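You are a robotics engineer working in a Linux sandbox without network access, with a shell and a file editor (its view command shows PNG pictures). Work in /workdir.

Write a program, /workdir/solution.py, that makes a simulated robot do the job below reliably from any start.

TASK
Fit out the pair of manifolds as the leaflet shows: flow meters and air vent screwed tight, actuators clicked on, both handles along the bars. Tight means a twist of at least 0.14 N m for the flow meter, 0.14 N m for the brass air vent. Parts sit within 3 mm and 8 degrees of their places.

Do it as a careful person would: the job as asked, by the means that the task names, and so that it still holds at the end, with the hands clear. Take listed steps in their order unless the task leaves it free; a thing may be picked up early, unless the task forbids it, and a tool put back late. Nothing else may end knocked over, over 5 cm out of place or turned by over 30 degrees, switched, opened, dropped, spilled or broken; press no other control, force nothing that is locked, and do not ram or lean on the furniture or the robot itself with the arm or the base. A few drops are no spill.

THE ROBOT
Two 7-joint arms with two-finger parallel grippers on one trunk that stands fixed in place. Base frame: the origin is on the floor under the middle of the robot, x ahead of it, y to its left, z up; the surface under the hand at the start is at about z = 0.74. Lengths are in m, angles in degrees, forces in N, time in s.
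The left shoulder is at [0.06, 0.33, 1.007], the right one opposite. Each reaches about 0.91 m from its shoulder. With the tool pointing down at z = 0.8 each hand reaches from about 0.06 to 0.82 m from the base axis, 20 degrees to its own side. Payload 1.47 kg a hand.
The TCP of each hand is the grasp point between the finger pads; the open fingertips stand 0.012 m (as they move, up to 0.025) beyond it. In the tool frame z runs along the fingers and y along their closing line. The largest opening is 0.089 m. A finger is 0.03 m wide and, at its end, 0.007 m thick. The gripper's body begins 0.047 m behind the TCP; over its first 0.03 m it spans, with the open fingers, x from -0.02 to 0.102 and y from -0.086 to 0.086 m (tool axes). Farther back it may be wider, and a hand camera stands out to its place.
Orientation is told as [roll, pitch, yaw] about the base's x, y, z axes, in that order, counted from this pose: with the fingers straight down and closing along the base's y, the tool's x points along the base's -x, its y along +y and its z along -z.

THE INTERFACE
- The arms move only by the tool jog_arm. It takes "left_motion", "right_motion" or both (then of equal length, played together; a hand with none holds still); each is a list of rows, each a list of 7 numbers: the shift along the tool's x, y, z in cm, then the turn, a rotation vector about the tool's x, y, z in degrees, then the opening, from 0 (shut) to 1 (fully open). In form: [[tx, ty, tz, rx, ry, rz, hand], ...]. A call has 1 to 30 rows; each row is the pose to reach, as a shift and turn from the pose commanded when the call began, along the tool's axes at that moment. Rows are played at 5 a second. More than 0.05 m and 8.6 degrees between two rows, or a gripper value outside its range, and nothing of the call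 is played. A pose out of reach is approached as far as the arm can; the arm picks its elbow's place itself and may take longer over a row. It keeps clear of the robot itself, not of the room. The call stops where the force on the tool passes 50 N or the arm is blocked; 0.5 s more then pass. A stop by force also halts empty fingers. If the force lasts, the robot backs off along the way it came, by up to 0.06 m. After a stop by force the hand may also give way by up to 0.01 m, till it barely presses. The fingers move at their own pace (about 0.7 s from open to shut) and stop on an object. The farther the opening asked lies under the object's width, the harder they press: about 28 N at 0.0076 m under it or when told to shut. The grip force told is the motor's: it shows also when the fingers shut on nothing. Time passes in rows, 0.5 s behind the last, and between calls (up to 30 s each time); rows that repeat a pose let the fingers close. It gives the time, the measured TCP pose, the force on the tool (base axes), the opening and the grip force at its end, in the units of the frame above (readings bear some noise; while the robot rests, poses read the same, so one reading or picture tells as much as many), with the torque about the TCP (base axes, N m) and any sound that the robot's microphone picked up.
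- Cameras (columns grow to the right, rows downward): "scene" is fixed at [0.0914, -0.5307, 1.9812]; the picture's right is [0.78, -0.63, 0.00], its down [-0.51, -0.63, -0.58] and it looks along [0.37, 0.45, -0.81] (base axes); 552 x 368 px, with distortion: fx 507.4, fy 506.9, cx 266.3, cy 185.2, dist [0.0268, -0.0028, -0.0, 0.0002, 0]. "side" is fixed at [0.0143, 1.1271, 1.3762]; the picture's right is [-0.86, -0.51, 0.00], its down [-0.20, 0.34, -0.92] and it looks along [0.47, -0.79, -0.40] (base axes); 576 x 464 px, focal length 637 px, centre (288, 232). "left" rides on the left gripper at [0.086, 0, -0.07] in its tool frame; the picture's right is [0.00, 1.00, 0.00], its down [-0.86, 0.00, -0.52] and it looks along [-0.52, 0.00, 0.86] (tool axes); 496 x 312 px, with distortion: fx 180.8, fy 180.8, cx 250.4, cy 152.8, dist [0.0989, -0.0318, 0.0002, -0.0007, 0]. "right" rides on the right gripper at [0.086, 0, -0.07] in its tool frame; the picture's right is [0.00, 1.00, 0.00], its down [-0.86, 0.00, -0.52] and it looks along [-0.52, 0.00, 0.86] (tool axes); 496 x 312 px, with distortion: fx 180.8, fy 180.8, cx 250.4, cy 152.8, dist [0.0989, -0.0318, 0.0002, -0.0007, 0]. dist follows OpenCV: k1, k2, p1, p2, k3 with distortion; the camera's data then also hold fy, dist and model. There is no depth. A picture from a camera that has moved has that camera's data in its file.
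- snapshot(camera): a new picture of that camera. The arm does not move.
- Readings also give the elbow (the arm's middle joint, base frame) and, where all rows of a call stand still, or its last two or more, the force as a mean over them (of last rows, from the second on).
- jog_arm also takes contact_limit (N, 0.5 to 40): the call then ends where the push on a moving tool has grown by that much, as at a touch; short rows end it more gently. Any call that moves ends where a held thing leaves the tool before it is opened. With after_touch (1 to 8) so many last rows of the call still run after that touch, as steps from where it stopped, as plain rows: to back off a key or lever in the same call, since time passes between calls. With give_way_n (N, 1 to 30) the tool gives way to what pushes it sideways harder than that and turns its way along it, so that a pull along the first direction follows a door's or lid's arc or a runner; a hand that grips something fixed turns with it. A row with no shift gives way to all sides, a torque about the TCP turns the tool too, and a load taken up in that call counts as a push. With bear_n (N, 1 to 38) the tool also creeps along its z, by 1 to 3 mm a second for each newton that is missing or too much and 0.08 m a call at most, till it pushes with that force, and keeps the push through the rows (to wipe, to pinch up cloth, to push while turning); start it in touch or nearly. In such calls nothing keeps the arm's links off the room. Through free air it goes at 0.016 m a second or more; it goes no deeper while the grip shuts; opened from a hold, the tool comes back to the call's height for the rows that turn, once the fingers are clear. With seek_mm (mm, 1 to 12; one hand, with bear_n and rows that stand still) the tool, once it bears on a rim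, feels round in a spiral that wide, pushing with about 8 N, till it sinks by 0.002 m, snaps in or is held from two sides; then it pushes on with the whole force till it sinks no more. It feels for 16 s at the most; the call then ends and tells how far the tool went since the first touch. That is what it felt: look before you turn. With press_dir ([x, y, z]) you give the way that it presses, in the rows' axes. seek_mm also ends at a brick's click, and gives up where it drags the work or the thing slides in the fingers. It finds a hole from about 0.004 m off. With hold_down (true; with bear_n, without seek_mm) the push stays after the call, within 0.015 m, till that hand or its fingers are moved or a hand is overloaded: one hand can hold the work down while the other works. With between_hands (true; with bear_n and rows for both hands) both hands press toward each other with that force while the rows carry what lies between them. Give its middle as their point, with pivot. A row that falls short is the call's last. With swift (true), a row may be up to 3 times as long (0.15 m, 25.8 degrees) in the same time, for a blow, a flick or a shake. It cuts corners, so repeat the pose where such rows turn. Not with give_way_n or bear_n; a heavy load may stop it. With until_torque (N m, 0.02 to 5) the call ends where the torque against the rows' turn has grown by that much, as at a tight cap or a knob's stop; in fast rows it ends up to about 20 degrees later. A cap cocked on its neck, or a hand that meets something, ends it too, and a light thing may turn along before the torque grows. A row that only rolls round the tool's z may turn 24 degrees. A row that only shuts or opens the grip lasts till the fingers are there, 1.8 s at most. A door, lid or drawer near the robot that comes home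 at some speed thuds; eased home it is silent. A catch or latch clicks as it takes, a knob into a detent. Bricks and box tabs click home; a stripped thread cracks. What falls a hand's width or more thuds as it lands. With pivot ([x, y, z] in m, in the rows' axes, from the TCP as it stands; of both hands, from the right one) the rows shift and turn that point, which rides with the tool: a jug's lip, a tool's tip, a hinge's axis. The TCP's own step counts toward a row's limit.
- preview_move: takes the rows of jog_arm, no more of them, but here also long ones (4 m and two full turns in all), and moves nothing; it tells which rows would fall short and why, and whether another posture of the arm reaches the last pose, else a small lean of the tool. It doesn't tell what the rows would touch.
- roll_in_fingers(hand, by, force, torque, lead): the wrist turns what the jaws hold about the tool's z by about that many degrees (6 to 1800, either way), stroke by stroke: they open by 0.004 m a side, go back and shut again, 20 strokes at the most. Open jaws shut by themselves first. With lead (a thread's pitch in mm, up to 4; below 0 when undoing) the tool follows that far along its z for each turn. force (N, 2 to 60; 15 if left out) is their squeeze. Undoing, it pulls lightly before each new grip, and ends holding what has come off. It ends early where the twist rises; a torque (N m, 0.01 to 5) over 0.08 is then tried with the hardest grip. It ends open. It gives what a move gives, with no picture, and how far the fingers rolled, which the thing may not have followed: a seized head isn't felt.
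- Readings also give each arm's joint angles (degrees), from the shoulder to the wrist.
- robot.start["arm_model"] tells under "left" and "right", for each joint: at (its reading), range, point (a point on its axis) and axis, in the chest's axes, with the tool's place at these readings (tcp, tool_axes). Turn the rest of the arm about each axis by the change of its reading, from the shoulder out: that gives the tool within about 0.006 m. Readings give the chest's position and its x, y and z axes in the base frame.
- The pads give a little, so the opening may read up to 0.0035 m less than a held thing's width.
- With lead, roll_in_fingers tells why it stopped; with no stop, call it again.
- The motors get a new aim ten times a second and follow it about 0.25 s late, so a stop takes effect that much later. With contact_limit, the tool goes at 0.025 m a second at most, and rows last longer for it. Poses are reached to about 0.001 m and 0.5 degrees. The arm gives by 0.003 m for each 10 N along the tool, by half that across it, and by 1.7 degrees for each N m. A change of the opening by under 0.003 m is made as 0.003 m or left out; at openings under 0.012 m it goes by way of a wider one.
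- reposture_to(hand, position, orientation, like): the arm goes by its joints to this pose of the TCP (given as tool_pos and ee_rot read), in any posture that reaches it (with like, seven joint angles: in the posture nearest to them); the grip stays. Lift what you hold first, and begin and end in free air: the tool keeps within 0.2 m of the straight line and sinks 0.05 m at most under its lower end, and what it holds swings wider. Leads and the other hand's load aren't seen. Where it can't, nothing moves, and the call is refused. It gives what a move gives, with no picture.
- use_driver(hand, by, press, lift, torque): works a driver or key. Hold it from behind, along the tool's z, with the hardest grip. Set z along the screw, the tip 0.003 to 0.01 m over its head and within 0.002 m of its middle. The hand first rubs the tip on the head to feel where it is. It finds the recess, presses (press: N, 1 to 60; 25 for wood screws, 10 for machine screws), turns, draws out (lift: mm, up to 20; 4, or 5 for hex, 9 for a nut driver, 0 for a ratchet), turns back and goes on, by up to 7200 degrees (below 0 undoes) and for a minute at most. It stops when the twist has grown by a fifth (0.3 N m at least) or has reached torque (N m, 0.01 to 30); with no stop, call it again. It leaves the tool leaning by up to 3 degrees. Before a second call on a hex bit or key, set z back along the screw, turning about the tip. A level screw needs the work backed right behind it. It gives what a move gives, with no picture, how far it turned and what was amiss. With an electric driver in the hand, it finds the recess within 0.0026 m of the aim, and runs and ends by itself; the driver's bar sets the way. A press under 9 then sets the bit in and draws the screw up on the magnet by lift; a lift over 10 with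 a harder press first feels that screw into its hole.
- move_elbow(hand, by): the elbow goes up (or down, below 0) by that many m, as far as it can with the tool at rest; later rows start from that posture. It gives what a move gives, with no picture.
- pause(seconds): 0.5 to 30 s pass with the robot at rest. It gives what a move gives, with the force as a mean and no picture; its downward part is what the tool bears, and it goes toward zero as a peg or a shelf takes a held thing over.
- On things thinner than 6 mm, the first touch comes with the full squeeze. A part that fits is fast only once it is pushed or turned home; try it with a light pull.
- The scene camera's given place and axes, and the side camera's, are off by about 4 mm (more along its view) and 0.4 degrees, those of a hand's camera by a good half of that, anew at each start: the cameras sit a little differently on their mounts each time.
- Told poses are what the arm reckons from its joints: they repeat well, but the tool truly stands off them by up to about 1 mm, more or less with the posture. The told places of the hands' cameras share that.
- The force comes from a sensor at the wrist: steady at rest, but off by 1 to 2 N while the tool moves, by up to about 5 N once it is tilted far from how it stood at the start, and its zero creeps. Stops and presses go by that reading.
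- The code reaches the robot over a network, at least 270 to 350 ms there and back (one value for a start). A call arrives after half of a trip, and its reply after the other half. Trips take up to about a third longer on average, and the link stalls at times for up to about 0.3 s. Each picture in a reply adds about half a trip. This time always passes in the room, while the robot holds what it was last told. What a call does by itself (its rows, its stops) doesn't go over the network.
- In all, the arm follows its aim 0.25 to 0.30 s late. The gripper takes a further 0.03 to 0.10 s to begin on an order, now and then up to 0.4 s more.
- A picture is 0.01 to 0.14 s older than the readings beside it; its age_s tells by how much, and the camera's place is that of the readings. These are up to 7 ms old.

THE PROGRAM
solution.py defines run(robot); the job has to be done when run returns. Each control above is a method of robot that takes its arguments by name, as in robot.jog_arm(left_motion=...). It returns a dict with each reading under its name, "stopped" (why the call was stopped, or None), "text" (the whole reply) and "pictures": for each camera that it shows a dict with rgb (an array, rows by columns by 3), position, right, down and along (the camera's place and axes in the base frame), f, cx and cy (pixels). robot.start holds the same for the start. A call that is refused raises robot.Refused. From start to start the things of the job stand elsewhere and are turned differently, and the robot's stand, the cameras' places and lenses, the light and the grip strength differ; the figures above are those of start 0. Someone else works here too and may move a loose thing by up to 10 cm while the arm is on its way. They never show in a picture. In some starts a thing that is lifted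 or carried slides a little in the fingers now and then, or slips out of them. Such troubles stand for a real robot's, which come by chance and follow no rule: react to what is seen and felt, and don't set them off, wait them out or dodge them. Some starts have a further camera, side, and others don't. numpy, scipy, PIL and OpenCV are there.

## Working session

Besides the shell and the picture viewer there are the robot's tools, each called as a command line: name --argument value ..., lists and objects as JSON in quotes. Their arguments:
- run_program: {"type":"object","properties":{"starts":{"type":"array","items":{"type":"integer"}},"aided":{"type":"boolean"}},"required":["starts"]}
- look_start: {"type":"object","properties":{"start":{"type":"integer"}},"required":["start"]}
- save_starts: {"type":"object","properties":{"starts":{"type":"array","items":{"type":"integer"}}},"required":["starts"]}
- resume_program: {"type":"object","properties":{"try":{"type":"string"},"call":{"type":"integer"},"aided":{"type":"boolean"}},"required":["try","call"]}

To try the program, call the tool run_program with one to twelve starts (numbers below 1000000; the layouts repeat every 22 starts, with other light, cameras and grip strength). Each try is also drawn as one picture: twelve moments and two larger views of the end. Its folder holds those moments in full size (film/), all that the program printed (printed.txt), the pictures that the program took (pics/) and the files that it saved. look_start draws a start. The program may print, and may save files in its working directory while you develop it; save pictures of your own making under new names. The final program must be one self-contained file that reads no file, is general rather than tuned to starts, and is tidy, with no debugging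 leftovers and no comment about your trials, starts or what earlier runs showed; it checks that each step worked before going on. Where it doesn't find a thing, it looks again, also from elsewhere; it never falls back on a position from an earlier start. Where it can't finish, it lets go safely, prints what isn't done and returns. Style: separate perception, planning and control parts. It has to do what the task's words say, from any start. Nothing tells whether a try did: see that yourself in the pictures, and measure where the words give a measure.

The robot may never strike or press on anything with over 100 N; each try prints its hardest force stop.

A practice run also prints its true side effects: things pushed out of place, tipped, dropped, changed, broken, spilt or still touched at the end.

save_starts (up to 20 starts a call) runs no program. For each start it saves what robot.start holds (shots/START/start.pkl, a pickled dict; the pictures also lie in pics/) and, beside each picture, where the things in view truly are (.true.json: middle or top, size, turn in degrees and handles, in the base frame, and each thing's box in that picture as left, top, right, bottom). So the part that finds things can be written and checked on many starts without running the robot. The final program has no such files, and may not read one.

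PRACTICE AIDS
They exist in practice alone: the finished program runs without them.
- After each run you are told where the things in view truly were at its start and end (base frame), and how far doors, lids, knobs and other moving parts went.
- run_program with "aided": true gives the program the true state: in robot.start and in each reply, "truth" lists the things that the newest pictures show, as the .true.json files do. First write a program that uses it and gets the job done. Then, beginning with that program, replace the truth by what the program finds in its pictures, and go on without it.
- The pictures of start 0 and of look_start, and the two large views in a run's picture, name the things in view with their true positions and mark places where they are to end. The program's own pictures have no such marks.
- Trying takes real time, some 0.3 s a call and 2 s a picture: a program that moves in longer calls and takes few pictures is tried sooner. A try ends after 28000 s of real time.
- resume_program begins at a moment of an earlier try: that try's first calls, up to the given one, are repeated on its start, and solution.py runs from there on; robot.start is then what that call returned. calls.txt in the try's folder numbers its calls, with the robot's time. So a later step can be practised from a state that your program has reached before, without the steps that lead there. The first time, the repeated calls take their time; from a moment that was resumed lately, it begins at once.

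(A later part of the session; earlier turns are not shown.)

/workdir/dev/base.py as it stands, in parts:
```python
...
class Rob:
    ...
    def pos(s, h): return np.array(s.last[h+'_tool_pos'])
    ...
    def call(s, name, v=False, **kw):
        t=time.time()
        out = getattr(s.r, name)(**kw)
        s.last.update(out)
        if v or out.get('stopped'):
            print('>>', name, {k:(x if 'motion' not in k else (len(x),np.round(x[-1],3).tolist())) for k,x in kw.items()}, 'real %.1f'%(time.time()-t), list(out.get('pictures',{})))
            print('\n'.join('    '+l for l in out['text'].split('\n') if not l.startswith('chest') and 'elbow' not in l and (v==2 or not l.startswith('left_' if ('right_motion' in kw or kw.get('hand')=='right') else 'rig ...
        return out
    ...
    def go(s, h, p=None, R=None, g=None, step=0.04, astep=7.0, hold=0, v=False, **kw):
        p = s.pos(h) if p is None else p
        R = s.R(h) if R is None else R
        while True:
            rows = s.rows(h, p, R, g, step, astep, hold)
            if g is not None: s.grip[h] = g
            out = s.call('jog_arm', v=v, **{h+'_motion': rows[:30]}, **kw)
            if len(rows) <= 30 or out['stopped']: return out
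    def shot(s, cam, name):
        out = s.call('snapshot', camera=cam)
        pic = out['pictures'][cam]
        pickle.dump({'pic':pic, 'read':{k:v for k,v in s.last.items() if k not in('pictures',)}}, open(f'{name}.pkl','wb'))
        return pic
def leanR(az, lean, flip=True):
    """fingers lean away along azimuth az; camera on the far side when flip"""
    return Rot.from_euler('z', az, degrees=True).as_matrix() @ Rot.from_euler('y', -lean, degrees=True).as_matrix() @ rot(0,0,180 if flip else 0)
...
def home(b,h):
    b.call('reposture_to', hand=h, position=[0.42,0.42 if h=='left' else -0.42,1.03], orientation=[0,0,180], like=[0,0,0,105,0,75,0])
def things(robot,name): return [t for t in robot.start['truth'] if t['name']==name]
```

View /workdir/v/a.png

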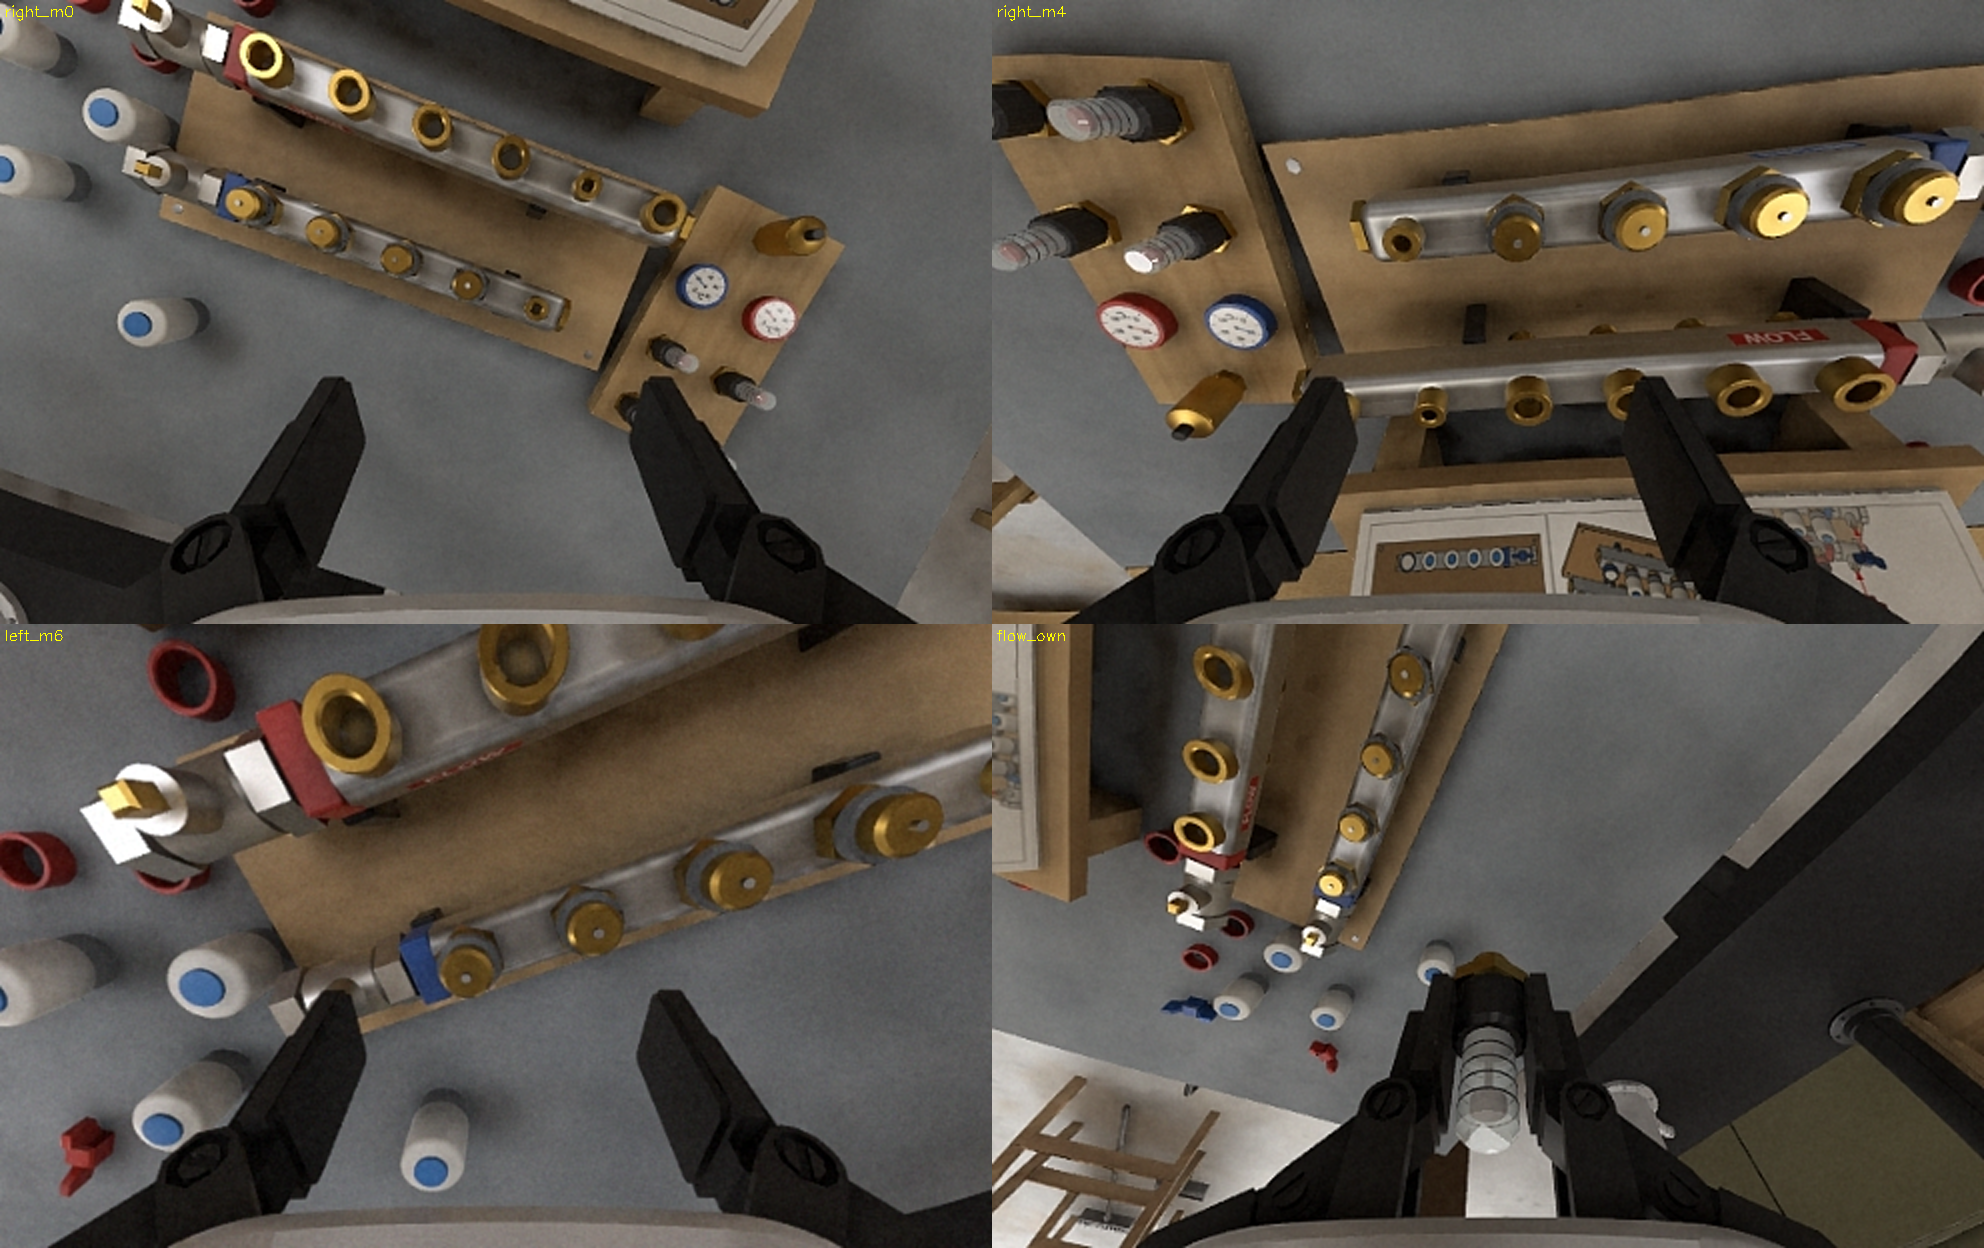

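```bash
cd /workdir; cat > dev/x.py <<'EOF'
# ---- experiment helpers
def log(b,h,tag=''):
    L=b.last
    t=L.get('text','')
    extra=[l for l in t.split('\n') if not (l.startswith('left_') or l.startswith('right_') or l.startswith('chest') or l.startswith('time'))]
    print('%-14s n%d t%.0f'%(tag,b.n,L['time']),'p',np.round(np.array(L[h+'_tool_pos'])*1000,1),'r',L[h+'_ee_rot'],'F',L[h+'_ft_force'],'T',L[h+'_wrist_torque'],'o',L[h+'_opening'],'g',L[h+'_grasp_force'],'|',L.get('stopped'),'|',' '.join(extra)[:260])
_c=Rob.call
def _call(s,name,v=False,**kw):
    out=getattr(s.r,name)(**kw); s.last.update(out); s.n+=1
    return out
Rob.call=_call
def settle(b,h,p,R,n=2):
    for k in range(n):
        b.go(h,p,R)
def truth(b,name,near,cam='scene'):
    out=b.call('snapshot',camera=cam)
    ts=[t for t in out.get('truth',[]) if t['name']==name]
    if not ts: print('   truth: none'); return None
    t=min(ts,key=lambda t:np.linalg.norm(np.array(t['centre'][:2])-near[:2]))
    print('   truth',{k:t[k] for k in t if k not in('box','size')}); return t
def spin(b,h,deg,g=None,dz=0,step=8.0,**kw):
    R=b.R(h); ax=R.T@np.array([0,0,-1.0]); n=int(np.ceil(abs(deg)/step))
    if g is not None: b.grip[h]=g
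    rows=[[float(x) for x in (*(ax*dz*100*k/n),*(ax*deg*k/n),b.grip[h])] for k in range(1,n+1)]
    return b.call('jog_arm',**{h+'_motion':rows},**kw)
def grip(b,h,w,n=1):
    b.grip[h]=min(1,w/0.0887)
    return b.call('jog_arm',**{h+'_motion':[[0,0,0,0,0,0,b.grip[h]]]*n})
def shift(b,h,d,n=1,hold=0,**kw):
    d=b.R(h).T@np.array(d)*100
    rows=[[float(x) for x in (*(d*k/n),0,0,0,b.grip[h])] for k in range(1,n+1)]
    return b.call('jog_arm',**{h+'_motion':rows+[rows[-1]]*hold},**kw)
M0=np.array([0.6548,0.0256,0.74])
EOF
cat > dev/e4.py <<'EOF'
def run(robot):
    b = Rob(robot); h='right'
    home(b,'left'); home(b,'right')
    fm=sorted(things(robot,'flow meter'),key=lambda t:t['centre'][0])[0]
    xy=np.array(fm['centre'][:2]); lean=28; R=leanR(0,lean); zg=0.036
    p=np.r_[xy,0.751+zg]
    b.go(h,p+[0,0,0.12],R,g=0.045/0.0887); b.go(h,p+[0,0,0.05],R); settle(b,h,p+[0,0,0.05],R,1); log(b,h,'above')
    b.go(h,p,R,step=0.01,contact_limit=8); settle(b,h,p,R,1); log(b,h,'at')
    grip(b,h,0); log(b,h,'grip'); b.shot(h,'grip')
    shift(b,h,[0,0,0.03],n=3); log(b,h,'lift')
    b.go(h,[*xy,0.97],R)
    port=M0+[0.05,0.09,0.105]
    R=leanR(35,lean)
    b.go(h,port+[0,0,zg+0.08],R); b.go(h,port+[0,0,zg+0.006],R); settle(b,h,port+[0,0,zg+0.006],R,2); log(b,h,'over')
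    b.shot(h,'over'); truth(b,'flow meter',port,h)
    shift(b,h,[0,0,-0.025],n=12,contact_limit=4); log(b,h,'down')
    b.call('pause',seconds=0.5); log(b,h,'pause')
    b.shot(h,'down'); truth(b,'flow meter',port,h)
    shift(b,h,[0,0,-0.001],hold=2); log(b,h,'press')
    for k in range(4):
        spin(b,h,10,dz=0.0002); log(b,h,'spin10')
    truth(b,'flow meter',port,h)
    for k in range(14):
        grip(b,h,0.034); log(b,h,'open')
        b.go(h,R=leanR(-5,lean)); 
        p=np.r_[port[:2],b.pos(h)[2]]
        settle(b,h,p,leanR(60,lean),2); log(b,h,'back'); truth(b,'flow meter',port,h)
        grip(b,h,0); log(b,h,'grip')
        o=spin(b,h,-1*-65,dz=0.0005,until_torque=0.15); log(b,h,'spin')
        if o['stopped']:
            b.call('pause',seconds=0.5); log(b,h,'pause'); break
    truth(b,'flow meter',port,h)
    grip(b,h,0.04); shift(b,h,[0,0,0.08],n=4); log(b,h,'up'); b.shot(h,'end')
EOF
sed -i 's/        b.go(h,R=leanR(-5,lean)); //' dev/e4.py
cat dev/base.py dev/x.py dev/e4.py > solution.py
```

```text
(no output)
```

run_program --starts '[0]' --aided true

```text
start 0: the program ran to its end; ended at 186 s after 115 calls; force stops 0; side effects: none; picture: runs/007_start0/film.png
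truly, at the start (base frame, m): red lock ring middle [0.703, 0.276, 0.747], turned -96.0 degrees; red lock ring middle [0.731, 0.348, 0.747], turned -91.0 degrees; red lock ring middle [0.781, 0.209, 0.747], turned -95.0 degrees; red lock ring middle [0.906, 0.318, 0.747], turned -67.0 degrees; red thermometer middle [0.667, -0.339, 0.764], turned -96.0 degrees; red butterfly handle middle [0.542, 0.448, 0.752], turned -39.0 degrees; blue thermometer middle [0.674, -0.269, 0.764], turned -96.0 degrees; blue butterfly handle middle [0.724, 0.44, 0.752], turned 9.0 degrees; flow meter middle [0.54, -0.254, 0.785], turned -96.0 degrees; valve actuator middle [0.471, 0.195, 0.766], turned -103.0 degrees; flow meter middle [0.605, -0.261, 0.785], turned -81.0 degrees; valve actuator middle [0.561, 0.33, 0.766], turned -62.0 degrees; flow meter middle [0.532, -0.324, 0.785], turned -66.0 degrees; valve actuator middle [0.633, 0.261, 0.766], turned -73.0 degrees; flow meter middle [0.597, -0.331, 0.785], turned -51.0 degrees; valve actuator middle [0.668, 0.368, 0.766], turned -113.0 degrees
truly, at the end (base frame, m): red lock ring middle [0.703, 0.276, 0.747], turned -96.0 degrees; red lock ring middle [0.731, 0.348, 0.747], turned -91.0 degrees; red lock ring middle [0.781, 0.209, 0.747], turned -95.0 degrees; red lock ring middle [0.906, 0.318, 0.747], turned -67.0 degrees; red thermometer middle [0.665, -0.339, 0.764], turned -96.0 degrees; red butterfly handle middle [0.542, 0.448, 0.752], turned -39.0 degrees; blue thermometer middle [0.673, -0.269, 0.764], turned -96.0 degrees; blue butterfly handle middle [0.724, 0.44, 0.752], turned 9.0 degrees; flow meter middle [0.538, -0.255, 0.785], turned -96.0 degrees; valve actuator middle [0.471, 0.195, 0.766], turned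 -103.0 degrees; flow meter middle [0.603, -0.262, 0.785], turned -81.0 degrees; valve actuator middle [0.561, 0.33, 0.766], turned -62.0 degrees; flow meter middle [0.705, 0.115, 0.871], turned 99.0 degrees; valve actuator middle [0.633, 0.261, 0.766], turned -73.0 degrees; flow meter middle [0.596, -0.332, 0.785], turned -51.0 degrees; valve actuator middle [0.668, 0.368, 0.766], turned -113.0 degrees
19.8] F [0.5, -0.3, 0.3] T [-0.02, -0.02, 0.0] o 0.0308 g 28.0 | None | right joints allow a turn about the tool's z of: [220.0, -160.0]
spin           n99 t162 p [704.9 116.  878.4] r [-0.1, 28.0, 175.2] F [-0.4, -0.8, -0.4] T [0.0, -0.01, 0.05] o 0.0308 g 27.5 | None | right joints allow a turn about the tool's z of: [140.0, -240.0]
open           n100 t163 p [704.9 116.  878.5] r [-0.1, 28.0, 175.2] F [-0.1, -0.2, -0.3] T [0.01, -0.05, 0.02] o 0.0337 g 0.1 | None | right joints allow a turn about the tool's z of: [140.0, -240.0]
back           n102 t167 p [704.1 115.7 877.5] r [-0.5, 27.8, -120.4] F [0.0, -0.2, 0.5] T [-0.03, 0.0, 0.03] o 0.0337 g 0.1 | None | right joints allow a turn about the tool's z of: [220.0, -160.0]
   truth {'name': 'flow meter', 'centre': [0.705, 0.115, 0.872], 'yaw': -130.0, 'tilt': 0, 'foot_top_z': [0.837, 0.906]}
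grip           n104 t169 p [705.  115.1 877.7] r [-0.3, 27.8, -120.4] F [1.6, -1.2, 0.3] T [-0.03, -0.06, 0.01] o 0.0304 g 27.2 | None | right joints allow a turn about the tool's z of: [220.0, -160.0]
spin           n105 t172 p [704.3 115.8 877.4] r [-0.5, 27.7, 174.7] F [-1.6, -1.3, 0.7] T [0.03, -0.03, 0.03] o 0.0304 g 27.7 | None | right joints allow a turn about the tool's z of: [140.0, -240.0]
open           n106 t173 p [704.3 115.8 877.3] r [-0.5, 27.7, 174.7] F [0.0, -0.2, -0.3] T [0.03, -0.04, 0.03] o 0.0343 g 0.1 | None | right joints allow a turn about the tool's z of: [140.0, -240.0]
back           n108 t177 p [705.4 115.4 877.7] r [-0.1, 28.0, -120.1] F [-0.3, -0.1, 0.3] T [-0.01, -0.05, 0.0] o 0.0343 g 0.1 | None | right joints allow a turn about the tool's z of: [220.0, -160.0]
   truth {'name': 'flow meter', 'centre': [0.705, 0.115, 0.871], 'yaw': 164.0, 'tilt': 0, 'foot_top_z': [0.837, 0.906]}
grip           n110 t179 p [705.3 115.5 877.7] r [-0.2, 28.0, -120.2] F [-0.7, 0.2, 0.3] T [-0.02, -0.02, 0.0] o 0.0296 g 27.5 | None | right joints allow a turn about the tool's z of: [220.0, -160.0]
spin           n111 t181 p [704.6 116.1 877.4] r [-0.4, 28.1, 174.4] F [0.7, 3.4, -0.1] T [0.01, 0.0, 0.06] o 0.0296 g 28.1 | None | right joints allow a turn about the tool's z of: [140.0, -240.0]
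   truth {'name': 'flow meter', 'centre': [0.705, 0.115, 0.871], 'yaw': 99.0, 'tilt': 0, 'foot_top_z': [0.837, 0.906]}
up             n114 t185 p [704.7 115.3 957.1] r [-0.4, 28.0, 174.9] F [-0.2, -0.6, -1.1] T [0.07, -0.1, 0.07] o 0.0405 g 0.1 | None | right joints allow a turn about the tool's z of: [130.0, -230.0]
```

```bash
cd /workdir; sed 's/| right joints allow.*//' runs/007_start0/printed.txt | cut -c1-250
```

```text
above          n5 t11 p [ 531.  -323.9  837.1] r [-0.2, 28.1, -179.8] F [0.2, -0.1, -0.5] T [0.01, -0.01, 0.01] o 0.0452 g 0.1 | None 
at             n7 t16 p [ 532.7 -323.8  792.4] r [0.0, 28.5, 180.0] F [-0.9, 0.6, 10.3] T [0.11, 0.09, 0.02] o 0.0456 g 1.1 | None 
grip           n8 t17 p [ 532.8 -322.3  793.7] r [0.1, 28.3, -179.8] F [-2.7, 3.0, 12.8] T [0.16, 0.08, 0.02] o 0.0308 g 28.5 | None 
lift           n10 t19 p [ 530.9 -325.   816.3] r [0.4, 27.8, -179.9] F [0.1, -0.3, -1.1] T [0.03, -0.02, 0.03] o 0.0308 g 27.4 | None 
over           n15 t29 p [704.8 115.5 885.4] r [-0.1, 28.1, -145.2] F [-1.0, -2.2, -0.4] T [-0.05, 0.03, 0.01] o 0.0308 g 27.7 | None 
   truth {'name': 'flow meter', 'centre': [0.705, 0.116, 0.877], 'yaw': -32.0, 'tilt': 0, 'foot_top_z': [0.842, 0.911]}
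down           n18 t32 p [704.4 115.2 884.3] r [-0.1, 28.1, -145.1] F [-2.3, -2.7, 0.5] T [-0.09, 0.04, 0.0] o 0.0308 g 27.7 | stopped in row 2 (right hand): the force on the tool changed by as much as was asked; the commanded pose now lies on the ro
pause          n19 t33 p [704.4 115.2 884.3] r [0.0, 28.0, -145.1] F [-3.5, -4.8, 1.0] T [-0.09, 0.06, 0.03] o 0.0308 g 27.6 | None | 
   truth {'name': 'flow meter', 'centre': [0.705, 0.115, 0.876], 'yaw': -33.0, 'tilt': 0, 'foot_top_z': [0.841, 0.91]}
press          n22 t36 p [704.5 115.2 884.3] r [-0.1, 27.9, -145.1] F [-4.1, -5.0, 2.0] T [-0.13, 0.1, 0.02] o 0.0308 g 27.5 | None 
spin10         n23 t37 p [704.3 115.3 884.3] r [-0.2, 28.1, -155.1] F [-3.2, -3.2, 1.0] T [-0.16, 0.09, 0.04] o 0.0308 g 27.6 | None 
spin10         n24 t38 p [704.2 115.5 884.2] r [-0.1, 28.1, -164.9] F [-2.8, -3.5, 1.7] T [-0.12, 0.1, 0.04] o 0.0308 g 28.2 | None 
spin10         n25 t39 p [704.2 115.7 884.1] r [-0.2, 28.1, -175.1] F [-3.1, -3.3, 1.4] T [-0.16, 0.13, 0.03] o 0.0308 g 27.7 | None 
spin10         n26 t41 p [704.4 116.  884.3] r [-0.2, 27.9, 174.8] F [-1.6, -2.8, 1.4] T [-0.18, 0.16, 0.02] o 0.0308 g 28.6 | None 
   truth {'name': 'flow meter', 'centre': [0.705, 0.115, 0.876], 'yaw': -73.0, 'tilt': 0, 'foot_top_z': [0.841, 0.91]}
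open           n28 t43 p [704.3 116.1 884.3] r [-0.2, 28.0, 174.7] F [0.1, -0.2, -0.2] T [0.02, 0.0, 0.03] o 0.0337 g 0.0 | None 
back           n30 t47 p [704.3 115.9 884. ] r [0.1, 27.7, -119.9] F [-0.4, 0.4, -0.2] T [-0.06, -0.06, -0.03] o 0.0337 g 0.1 | None 
   truth {'name': 'flow meter', 'centre': [0.705, 0.115, 0.876], 'yaw': -72.0, 'tilt': 0, 'foot_top_z': [0.841, 0.91]}
grip           n32 t49 p [705.1 115.5 884.4] r [0.2, 27.8, -119.9] F [1.5, -0.9, -0.1] T [-0.05, -0.04, 0.0] o 0.0304 g 27.6 | None 
spin           n33 t52 p [704.8 115.9 884.1] r [0.0, 27.9, 175.3] F [3.6, 0.6, 0.0] T [-0.04, -0.04, 0.03] o 0.0304 g 27.9 | None 
open           n34 t53 p [704.5 115.8 883.7] r [-0.3, 27.5, 175.2] F [0.0, 0.0, -0.6] T [-0.01, -0.04, 0.02] o 0.034 g 0.1 | None 
back           n36 t57 p [705.1 115.7 883.8] r [-0.2, 28.0, -120.2] F [-0.1, -0.1, 0.0] T [0.0, -0.01, 0.01] o 0.034 g 0.0 | None 
   truth {'name': 'flow meter', 'centre': [0.705, 0.115, 0.875], 'yaw': -137.0, 'tilt': 0, 'foot_top_z': [0.841, 0.91]}
grip           n38 t59 p [705.3 115.3 883.7] r [-0.1, 28.0, -120.2] F [0.4, -0.4, 0.1] T [-0.04, -0.06, -0.02] o 0.0296 g 28.1 | None 
spin           n39 t61 p [705.  115.7 883.4] r [-0.3, 28.0, 174.3] F [2.8, 2.9, -0.2] T [-0.03, 0.03, 0.03] o 0.0296 g 28.7 | None 
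open           n40 t63 p [705.  115.6 883.3] r [-0.3, 28.0, 174.3] F [0.2, 0.1, -0.4] T [-0.02, -0.01, 0.01] o 0.0343 g 0.0 | None 
back           n42 t67 p [705.  116.1 883.1] r [-0.5, 28.0, -120.4] F [0.1, 0.1, 0.4] T [-0.04, 0.02, 0.0] o 0.0343 g 0.0 | None 
   truth {'name': 'flow meter', 'centre': [0.705, 0.115, 0.875], 'yaw': 157.0, 'tilt': 0, 'foot_top_z': [0.841, 0.91]}
grip           n44 t69 p [705.3 115.6 883.1] r [-0.5, 28.0, -120.4] F [0.8, -0.7, 0.0] T [-0.01, -0.03, -0.02] o 0.0284 g 27.7 | None 
spin           n45 t71 p [705.  115.9 882.8] r [-0.4, 28.1, 174.7] F [-0.1, -0.5, -0.3] T [0.05, -0.04, 0.03] o 0.0284 g 27.3 | None 
open           n46 t73 p [705.  115.9 882.8] r [-0.4, 28.1, 174.8] F [0.2, -0.2, -0.5] T [0.01, -0.02, 0.03] o 0.034 g 0.0 | None 
back           n48 t78 p [704.4 116.  883.1] r [0.3, 27.9, -119.9] F [0.0, 0.2, 0.0] T [-0.04, 0.0, 0.0] o 0.034 g 0.0 | None 
   truth {'name': 'flow meter', 'centre': [0.705, 0.115, 0.875], 'yaw': 91.0, 'tilt': 0, 'foot_top_z': [0.84, 0.909]}
grip           n50 t80 p [705.1 115.3 883.1] r [0.4, 27.9, -119.9] F [2.0, -0.7, -0.1] T [-0.06, -0.05, 0.0] o 0.0272 g 27.9 | None 
spin           n51 t83 p [704.7 115.9 882.8] r [0.3, 27.9, 175.2] F [1.5, 0.0, 0.2] T [-0.01, -0.04, 0.03] o 0.0272 g 28.0 | None 
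open           n52 t84 p [704.6 115.9 882.7] r [0.3, 27.9, 175.2] F [0.2, -0.3, -0.4] T [0.04, 0.0, 0.03] o 0.034 g 0.1 | None 
back           n54 t88 p [704.7 115.4 882.9] r [0.0, 28.0, -120.1] F [-0.2, 0.2, 0.1] T [-0.02, -0.03, -0.02] o 0.034 g 0.2 | None 
   truth {'name': 'flow meter', 'centre': [0.705, 0.115, 0.874], 'yaw': 26.0, 'tilt': 0, 'foot_top_z': [0.84, 0.909]}
grip           n56 t90 p [705.2 115.1 883. ] r [0.1, 28.0, -120.1] F [0.9, -0.1, 0.0] T [-0.02, -0.06, -0.01] o 0.0275 g 27.6 | None 
spin           n57 t92 p [704.6 115.9 882.6] r [-0.1, 27.7, 174.6] F [-2.2, 0.1, -0.2] T [-0.02, 0.0, -0.01] o 0.0275 g 27.8 | None 
open           n58 t94 p [705.2 115.2 883. ] r [-0.1, 27.7, 174.6] F [0.0, -0.2, -0.4] T [0.02, -0.03, 0.03] o 0.0343 g 0.1 | None 
back           n60 t98 p [705.9 115.9 883.8] r [-0.3, 27.7, -120.3] F [-0.3, 0.2, 0.0] T [-0.04, -0.06, -0.01] o 0.0343 g 0.0 | None 
   truth {'name': 'flow meter', 'centre': [0.705, 0.115, 0.874], 'yaw': -38.0, 'tilt': 0, 'foot_top_z': [0.84, 0.909]}
grip           n62 t100 p [705.7 115.8 883.5] r [-0.3, 27.7, -120.3] F [-0.2, 0.2, -0.1] T [-0.04, -0.03, 0.01] o 0.0287 g 27.8 | None 
spin           n63 t102 p [705.3 115.5 883.1] r [-0.5, 27.7, 174.3] F [-2.6, 0.3, 1.8] T [-0.01, 0.0, 0.02] o 0.0284 g 27.6 | None 
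open           n64 t104 p [705.8 115.2 882. ] r [-0.5, 27.7, 174.3] F [0.2, -0.2, -0.2] T [0.01, 0.0, 0.03] o 0.0343 g 0.1 | None 
back           n66 t108 p [704.6 115.7 881.3] r [0.5, 27.9, -119.7] F [-0.3, 0.1, 0.5] T [-0.05, -0.01, -0.02] o 0.0343 g 0.1 | None 
   truth {'name': 'flow meter', 'centre': [0.705, 0.115, 0.874], 'yaw': -103.0, 'tilt': 0, 'foot_top_z': [0.839, 0.908]}
grip           n68 t110 p [705.  115.4 881.9] r [0.6, 27.9, -119.7] F [0.6, -0.2, 0.2] T [-0.02, -0.06, 0.0] o 0.0296 g 27.8 | None 
spin           n69 t112 p [704.9 115.9 881.6] r [0.4, 27.9, 175.1] F [1.0, 2.6, -0.1] T [0.02, 0.0, 0.06] o 0.0296 g 28.2 | None 
open           n70 t114 p [705.  114.7 881.3] r [0.3, 27.9, 175.1] F [-0.1, -0.1, -0.2] T [0.01, -0.02, 0.02] o 0.0343 g 0.1 | None 
back           n72 t118 p [704.8 116.  882. ] r [-0.2, 27.8, -120.1] F [-0.1, 0.1, 0.0] T [-0.01, -0.02, 0.0] o 0.0343 g 0.0 | None 
   truth {'name': 'flow meter', 'centre': [0.705, 0.115, 0.873], 'yaw': -168.0, 'tilt': 0, 'foot_top_z': [0.839, 0.908]}
grip           n74 t120 p [705.2 115.4 881.5] r [0.0, 28.4, -120.1] F [1.1, 0.1, 0.5] T [0.01, -0.03, 0.0] o 0.0304 g 28.0 | None 
spin           n75 t122 p [704.8 115.9 881.2] r [0.0, 28.4, 175.2] F [-0.3, 1.4, -0.2] T [0.16, 0.05, -0.03] o 0.0304 g 28.3 | None 
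open           n76 t124 p [705.  115.2 880.9] r [0.5, 28.1, 175.5] F [0.1, -0.1, -0.2] T [0.0, -0.02, 0.03] o 0.034 g 0.1 | None 
back           n78 t128 p [704.5 115.7 881. ] r [0.1, 27.7, -120.1] F [-0.6, 0.0, -0.1] T [0.0, -0.09, -0.02] o 0.034 g 0.0 | None 
   truth {'name': 'flow meter', 'centre': [0.705, 0.115, 0.873], 'yaw': 128.0, 'tilt': 0, 'foot_top_z': [0.839, 0.908]}
grip           n80 t130 p [704.8 114.9 881. ] r [0.1, 27.7, -120.2] F [-0.2, -0.2, 0.3] T [-0.03, -0.03, -0.01] o 0.0308 g 28.1 | None 
spin           n81 t132 p [704.4 115.9 880.7] r [0.0, 27.6, 175.0] F [-2.4, 0.5, -0.1] T [0.02, 0.01, 0.02] o 0.0308 g 27.7 | None 
open           n82 t134 p [705.  115.2 880.5] r [0.0, 27.6, 175.0] F [0.0, -0.2, -0.3] T [0.02, -0.03, 0.03] o 0.0337 g 0.0 | None 
back           n84 t137 p [705.  114.2 880.3] r [0.0, 28.1, -119.7] F [-0.3, -0.1, 0.2] T [-0.01, -0.05, 0.0] o 0.0337 g 0.2 | None 
   truth {'name': 'flow meter', 'centre': [0.705, 0.115, 0.873], 'yaw': 63.0, 'tilt': 0, 'foot_top_z': [0.838, 0.907]}
grip           n86 t139 p [705.1 115.2 880.8] r [0.0, 28.1, -119.7] F [-0.1, -0.2, 0.2] T [-0.02, -0.03, 0.0] o 0.0313 g 28.0 | None 
spin           n87 t142 p [704.3 115.8 880.4] r [-0.2, 28.1, 174.9] F [-0.4, 3.6, -0.2] T [0.07, 0.02, 0.07] o 0.0313 g 28.2 | None 
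open           n88 t143 p [705.2 115.1 880.4] r [-0.2, 28.1, 175.3] F [0.1, -0.3, -0.2] T [0.03, 0.0, 0.03] o 0.034 g 0.1 | None 
back           n90 t148 p [704.4 115.7 879.9] r [-0.1, 28.1, -120.3] F [-0.4, -0.1, 0.4] T [-0.03, -0.05, -0.02] o 0.034 g 0.1 | None 
   truth {'name': 'flow meter', 'centre': [0.705, 0.115, 0.872], 'yaw': 0.0, 'tilt': 0, 'foot_top_z': [0.838, 0.907]}
grip           n92 t149 p [705.1 115.4 879.8] r [-0.1, 27.6, -120.3] F [1.1, -1.3, 0.3] T [-0.03, -0.03, 0.01] o 0.0313 g 27.9 | None 
spin           n93 t152 p [704.4 115.9 879.6] r [-0.2, 27.5, 174.9] F [-0.5, -2.4, 0.9] T [0.01, -0.06, 0.04] o 0.0313 g 27.4 | None 
open           n94 t154 p [704.4 115.9 879.6] r [-0.2, 27.5, 174.9] F [0.1, 0.0, -0.3] T [-0.01, -0.02, 0.02] o 0.034 g 0.1 | None 
back           n96 t158 p [705.1 115.6 878.8] r [0.0, 28.0, -119.8] F [0.4, -0.1, 0.4] T [-0.02, 0.06, 0.04] o 0.034 g 0.0 | None 
   truth {'name': 'flow meter', 'centre': [0.705, 0.115, 0.872], 'yaw': -65.0, 'tilt': 0, 'foot_top_z': [0.838, 0.907]}
grip           n98 t159 p [705.2 115.4 878.8] r [0.0, 28.0, -119.8] F [0.5, -0.3, 0.3] T [-0.02, -0.02, 0.0] o 0.0308 g 28.0 | None 
spin           n99 t162 p [704.9 116.  878.4] r [-0.1, 28.0, 175.2] F [-0.4, -0.8, -0.4] T [0.0, -0.01, 0.05] o 0.0308 g 27.5 | None 
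open           n100 t163 p [704.9 116.  878.5] r [-0.1, 28.0, 175.2] F [-0.1, -0.2, -0.3] T [0.01, -0.05, 0.02] o 0.0337 g 0.1 | None 
back           n102 t167 p [704.1 115.7 877.5] r [-0.5, 27.8, -120.4] F [0.0, -0.2, 0.5] T [-0.03, 0.0, 0.03] o 0.0337 g 0.1 | None 
   truth {'name': 'flow meter', 'centre': [0.705, 0.115, 0.872], 'yaw': -130.0, 'tilt': 0, 'foot_top_z': [0.837, 0.906]}
grip           n104 t169 p [705.  115.1 877.7] r [-0.3, 27.8, -120.4] F [1.6, -1.2, 0.3] T [-0.03, -0.06, 0.01] o 0.0304 g 27.2 | None 
spin           n105 t172 p [704.3 115.8 877.4] r [-0.5, 27.7, 174.7] F [-1.6, -1.3, 0.7] T [0.03, -0.03, 0.03] o 0.0304 g 27.7 | None 
open           n106 t173 p [704.3 115.8 877.3] r [-0.5, 27.7, 174.7] F [0.0, -0.2, -0.3] T [0.03, -0.04, 0.03] o 0.0343 g 0.1 | None 
back           n108 t177 p [705.4 115.4 877.7] r [-0.1, 28.0, -120.1] F [-0.3, -0.1, 0.3] T [-0.01, -0.05, 0.0] o 0.0343 g 0.1 | None 
   truth {'name': 'flow meter', 'centre': [0.705, 0.115, 0.871], 'yaw': 164.0, 'tilt': 0, 'foot_top_z': [0.837, 0.906]}
grip           n110 t179 p [705.3 115.5 877.7] r [-0.2, 28.0, -120.2] F [-0.7, 0.2, 0.3] T [-0.02, -0.02, 0.0] o 0.0296 g 27.5 | None 
spin           n111 t181 p [704.6 116.1 877.4] r [-0.4, 28.1, 174.4] F [0.7, 3.4, -0.1] T [0.01, 0.0, 0.06] o 0.0296 g 28.1 | None 
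   truth {'name': 'flow meter', 'centre': [0.705, 0.115, 0.871], 'yaw': 99.0, 'tilt': 0, 'foot_top_z': [0.837, 0.906]}
up             n114 t185 p [704.7 115.3 957.1] r [-0.4, 28.0, 174.9] F [-0.2, -0.6, -1.1] T [0.07, -0.1, 0.07] o 0.0405 g 0.1 | None 
```

```bash
cd /workdir; python3 dev/mont.py v/a.png runs/007_start0/{grip,over,down,end}.pkl -c 2 -s 1.8
```

```text
(no output)
```

View /workdir/v/a.png

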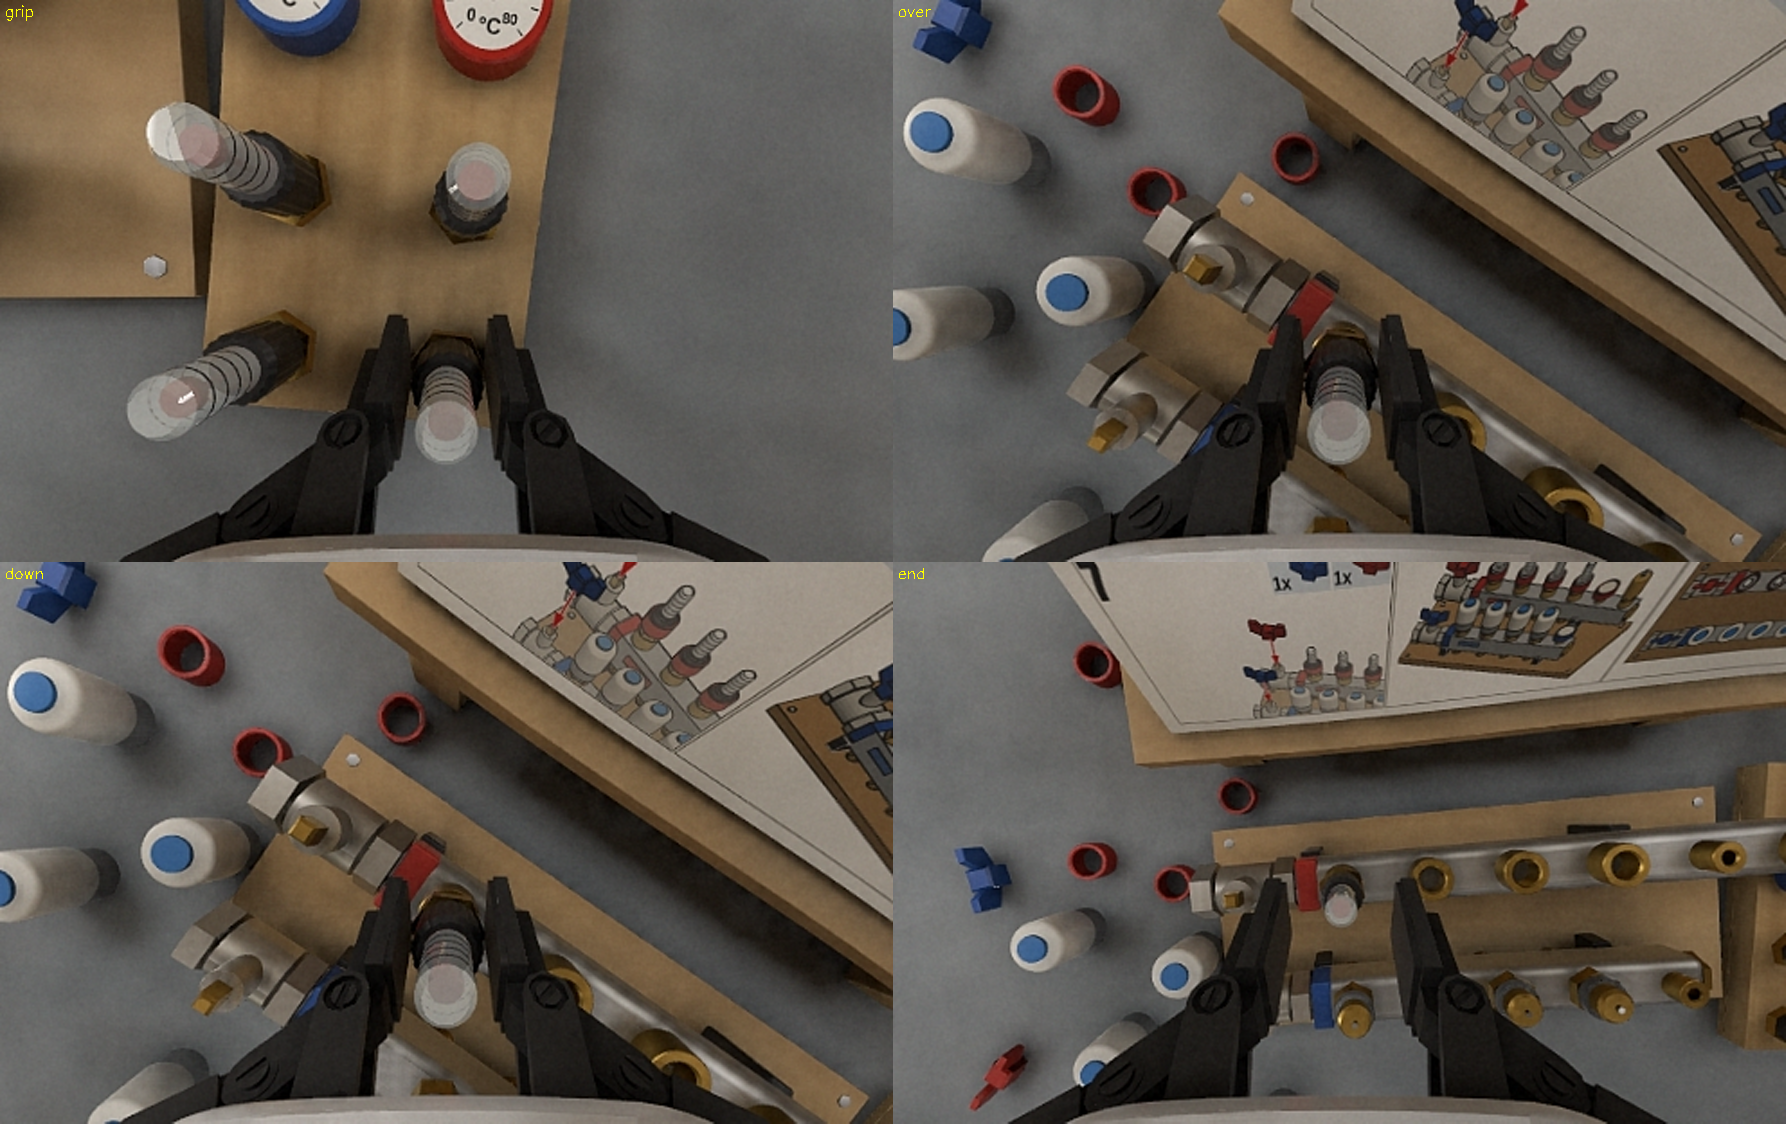

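```bash
cd /workdir; tail -4 runs/007_start0/calls.txt | cut -c1-200; sed -i "s/' '.join(extra)\[:260\]/' '.join(e for e in extra if 'joints allow' not in e)[:260]/" dev/x.py
cat > dev/e5.py <<'EOF'
def stroke(b,h,deg,back,w,dz,pre=0,**kw):
    R=b.R(h); ax=R.T@np.array([0,0,-1.0]); rows=[]
    def row(a,z,g): rows.append([float(x) for x in (*(ax*z*100),*(ax*a),g)])
    g=w/0.0887
    row(0,0,g)
    n=int(np.ceil(back/8.5))
    for k in range(1,n+1): row(-back*k/n,0,g)
    row(-back,0,g); row(-back,0,0)
    n=int(np.ceil(deg/8.5))
    for k in range(1,n+1): row(-back+deg*k/n,dz*k/n,0)
    b.grip[h]=0
    return b.call('jog_arm',**{h+'_motion':rows},**kw)
def run(robot):
    b = Rob(robot); h='right'; lean=28
    port=M0+[0.05,0.09,0.105]
    p=np.r_[port[:2],0.8365+0.050]; R=leanR(-15,lean)
    b.go(h,p+[0,0,0.04],R,g=0.034/0.0887); b.go(h,p,R,step=0.01); settle(b,h,p,R,1); log(b,h,'at')
    for k in range(12):
        o=stroke(b,h,90,90,0.032,0.00045,until_torque=0.15); log(b,h,'stroke')
        if o['stopped']:
            print(o['text'])
            b.call('pause',seconds=0.5); log(b,h,'pause'); break
    truth(b,'flow meter',port,h)
    grip(b,h,0.032); log(b,h,'open'); truth(b,'flow meter',port,h)
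    p=np.r_[port[:2],0.833+0.050]; settle(b,h,p,leanR(60,lean),2); log(b,h,'back'); grip(b,h,0); log(b,h,'grip')
    for k in range(22):
        spin(b,h,1.0 if k<8 else 3.0); log(b,h,'inch')
        if k%4==3: truth(b,'flow meter',port,h)
    grip(b,h,0.04); shift(b,h,[0,0,0.08],n=4); log(b,h,'up'); b.shot(h,'end')
EOF
cat dev/base.py dev/x.py dev/e5.py > solution.py
```

```text
112 181.8 s snapshot
113 183.2 s jog_arm
114 184.9 s jog_arm
115 185.2 s snapshot
```

resume_program --try "007_start0" --call 114 --aided true

```text
start 0: the program ran to its end; ended at 255 s after 44 calls; force stops 0; side effects: none; picture: runs/008_start0/film.png
truly, at the start (base frame, m): red lock ring middle [0.703, 0.276, 0.747], turned -96.0 degrees; red lock ring middle [0.731, 0.348, 0.747], turned -91.0 degrees; red lock ring middle [0.781, 0.209, 0.747], turned -95.0 degrees; red lock ring middle [0.906, 0.318, 0.747], turned -67.0 degrees; red thermometer middle [0.667, -0.339, 0.764], turned -96.0 degrees; red butterfly handle middle [0.542, 0.448, 0.752], turned -39.0 degrees; blue thermometer middle [0.674, -0.269, 0.764], turned -96.0 degrees; blue butterfly handle middle [0.724, 0.44, 0.752], turned 9.0 degrees; flow meter middle [0.54, -0.254, 0.785], turned -96.0 degrees; valve actuator middle [0.471, 0.195, 0.766], turned -103.0 degrees; flow meter middle [0.605, -0.261, 0.785], turned -81.0 degrees; valve actuator middle [0.561, 0.33, 0.766], turned -62.0 degrees; flow meter middle [0.532, -0.324, 0.785], turned -66.0 degrees; valve actuator middle [0.633, 0.261, 0.766], turned -73.0 degrees; flow meter middle [0.597, -0.331, 0.785], turned -51.0 degrees; valve actuator middle [0.668, 0.368, 0.766], turned -113.0 degrees
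truly, at the end (base frame, m): red lock ring middle [0.703, 0.276, 0.747], turned -96.0 degrees; red lock ring middle [0.731, 0.348, 0.747], turned -91.0 degrees; red lock ring middle [0.781, 0.209, 0.747], turned -95.0 degrees; red lock ring middle [0.906, 0.318, 0.747], turned -67.0 degrees; red thermometer middle [0.665, -0.339, 0.764], turned -96.0 degrees; red butterfly handle middle [0.542, 0.448, 0.752], turned -39.0 degrees; blue thermometer middle [0.673, -0.269, 0.764], turned -96.0 degrees; blue butterfly handle middle [0.724, 0.44, 0.752], turned 9.0 degrees; flow meter middle [0.538, -0.255, 0.785], turned -96.0 degrees; valve actuator middle [0.471, 0.195, 0.766], turned -103.0 degrees; flow meter middle [0.603, -0.262, 0.785], turned -81.0 degrees; valve actuator middle [0.561, 0.33, 0.766], turned -62.0 degrees; flow meter middle [0.705, 0.115, 0.87], turned 148.0 degrees; valve actuator middle [0.633, 0.261, 0.766], turned -73.0 degrees; flow meter middle [0.596, -0.332, 0.785], turned -51.0 degrees; valve actuator middle [0.668, 0.368, 0.766], turned -113.0 degrees
8.5 | None | 
   truth {'name': 'flow meter', 'centre': [0.705, 0.115, 0.87], 'yaw': 148.0, 'tilt': 0, 'foot_top_z': [0.835, 0.904]}
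inch           n25 t236 p [705.6 116.  882.8] r [-0.6, 28.2, -130.6] F [2.2, -0.1, 0.3] T [0.1, 0.0, 0.49] o 0.0272 g 28.0 | None | 
inch           n26 t237 p [705.4 116.  883.1] r [-0.2, 28.0, -133.4] F [1.4, -0.1, 0.6] T [0.01, 0.0, 0.48] o 0.0275 g 27.3 | None | 
inch           n27 t238 p [705.1 116.2 885.1] r [0.0, 28.4, -136.5] F [0.1, 0.1, 3.6] T [-0.01, 0.06, 0.41] o 0.0245 g 27.9 | None | 
inch           n28 t239 p [705.1 116.2 885.1] r [0.0, 28.6, -139.2] F [1.0, -0.1, 3.5] T [0.04, -0.05, 0.54] o 0.0248 g 28.0 | None | 
   truth {'name': 'flow meter', 'centre': [0.705, 0.115, 0.87], 'yaw': 148.0, 'tilt': 0, 'foot_top_z': [0.835, 0.904]}
inch           n30 t241 p [705.4 116.4 885. ] r [0.0, 28.5, -142.3] F [2.5, 0.4, 2.1] T [-0.07, -0.12, 0.48] o 0.0248 g 28.0 | None | 
inch           n31 t242 p [704.9 116.1 885. ] r [0.1, 28.6, -145.5] F [1.7, -0.3, 2.5] T [0.01, -0.01, 0.45] o 0.0248 g 27.8 | None | 
inch           n32 t243 p [704.9 116.1 885. ] r [0.1, 28.2, -148.5] F [-0.1, -0.9, 3.0] T [-0.02, 0.02, 0.43] o 0.0248 g 27.6 | None | 
inch           n33 t244 p [705.1 116.2 885. ] r [0.0, 28.3, -151.7] F [0.0, -0.9, 3.2] T [0.0, 0.0, 0.37] o 0.0245 g 27.6 | None | 
   truth {'name': 'flow meter', 'centre': [0.705, 0.115, 0.87], 'yaw': 148.0, 'tilt': 0, 'foot_top_z': [0.835, 0.904]}
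inch           n35 t245 p [704.9 116.1 885. ] r [0.0, 28.5, -154.4] F [-0.7, -1.7, 3.0] T [0.0, 0.02, 0.42] o 0.0245 g 27.3 | None | 
inch           n36 t246 p [705.  116.2 884.9] r [0.1, 28.3, -157.3] F [3.3, 0.6, 2.1] T [-0.02, -0.04, 0.49] o 0.0245 g 28.6 | None | 
inch           n37 t248 p [704.8 116.1 884.9] r [0.0, 28.4, -160.0] F [0.5, -0.2, 3.1] T [0.02, 0.02, 0.6] o 0.0245 g 27.9 | None | 
inch           n38 t249 p [705.2 116.2 884.9] r [0.0, 28.3, -163.2] F [2.0, 0.5, 2.6] T [0.0, -0.06, 0.52] o 0.0248 g 27.9 | None | 
   truth {'name': 'flow meter', 'centre': [0.705, 0.115, 0.87], 'yaw': 148.0, 'tilt': 0, 'foot_top_z': [0.835, 0.904]}
inch           n40 t250 p [704.8 116.1 884.9] r [0.1, 28.2, -166.4] F [0.7, -1.1, 4.4] T [0.14, 0.0, 0.49] o 0.0248 g 28.0 | None | 
inch           n41 t251 p [704.9 116.1 884.8] r [0.0, 28.3, -169.6] F [-2.2, -1.8, 4.1] T [0.04, 0.09, 0.43] o 0.0248 g 28.2 | None | 
up             n43 t254 p [705.5 115.1 962.6] r [0.1, 28.3, -170.1] F [0.4, -0.8, 0.3] T [0.09, 0.06, 0.07] o 0.0405 g 0.0 | None |
```

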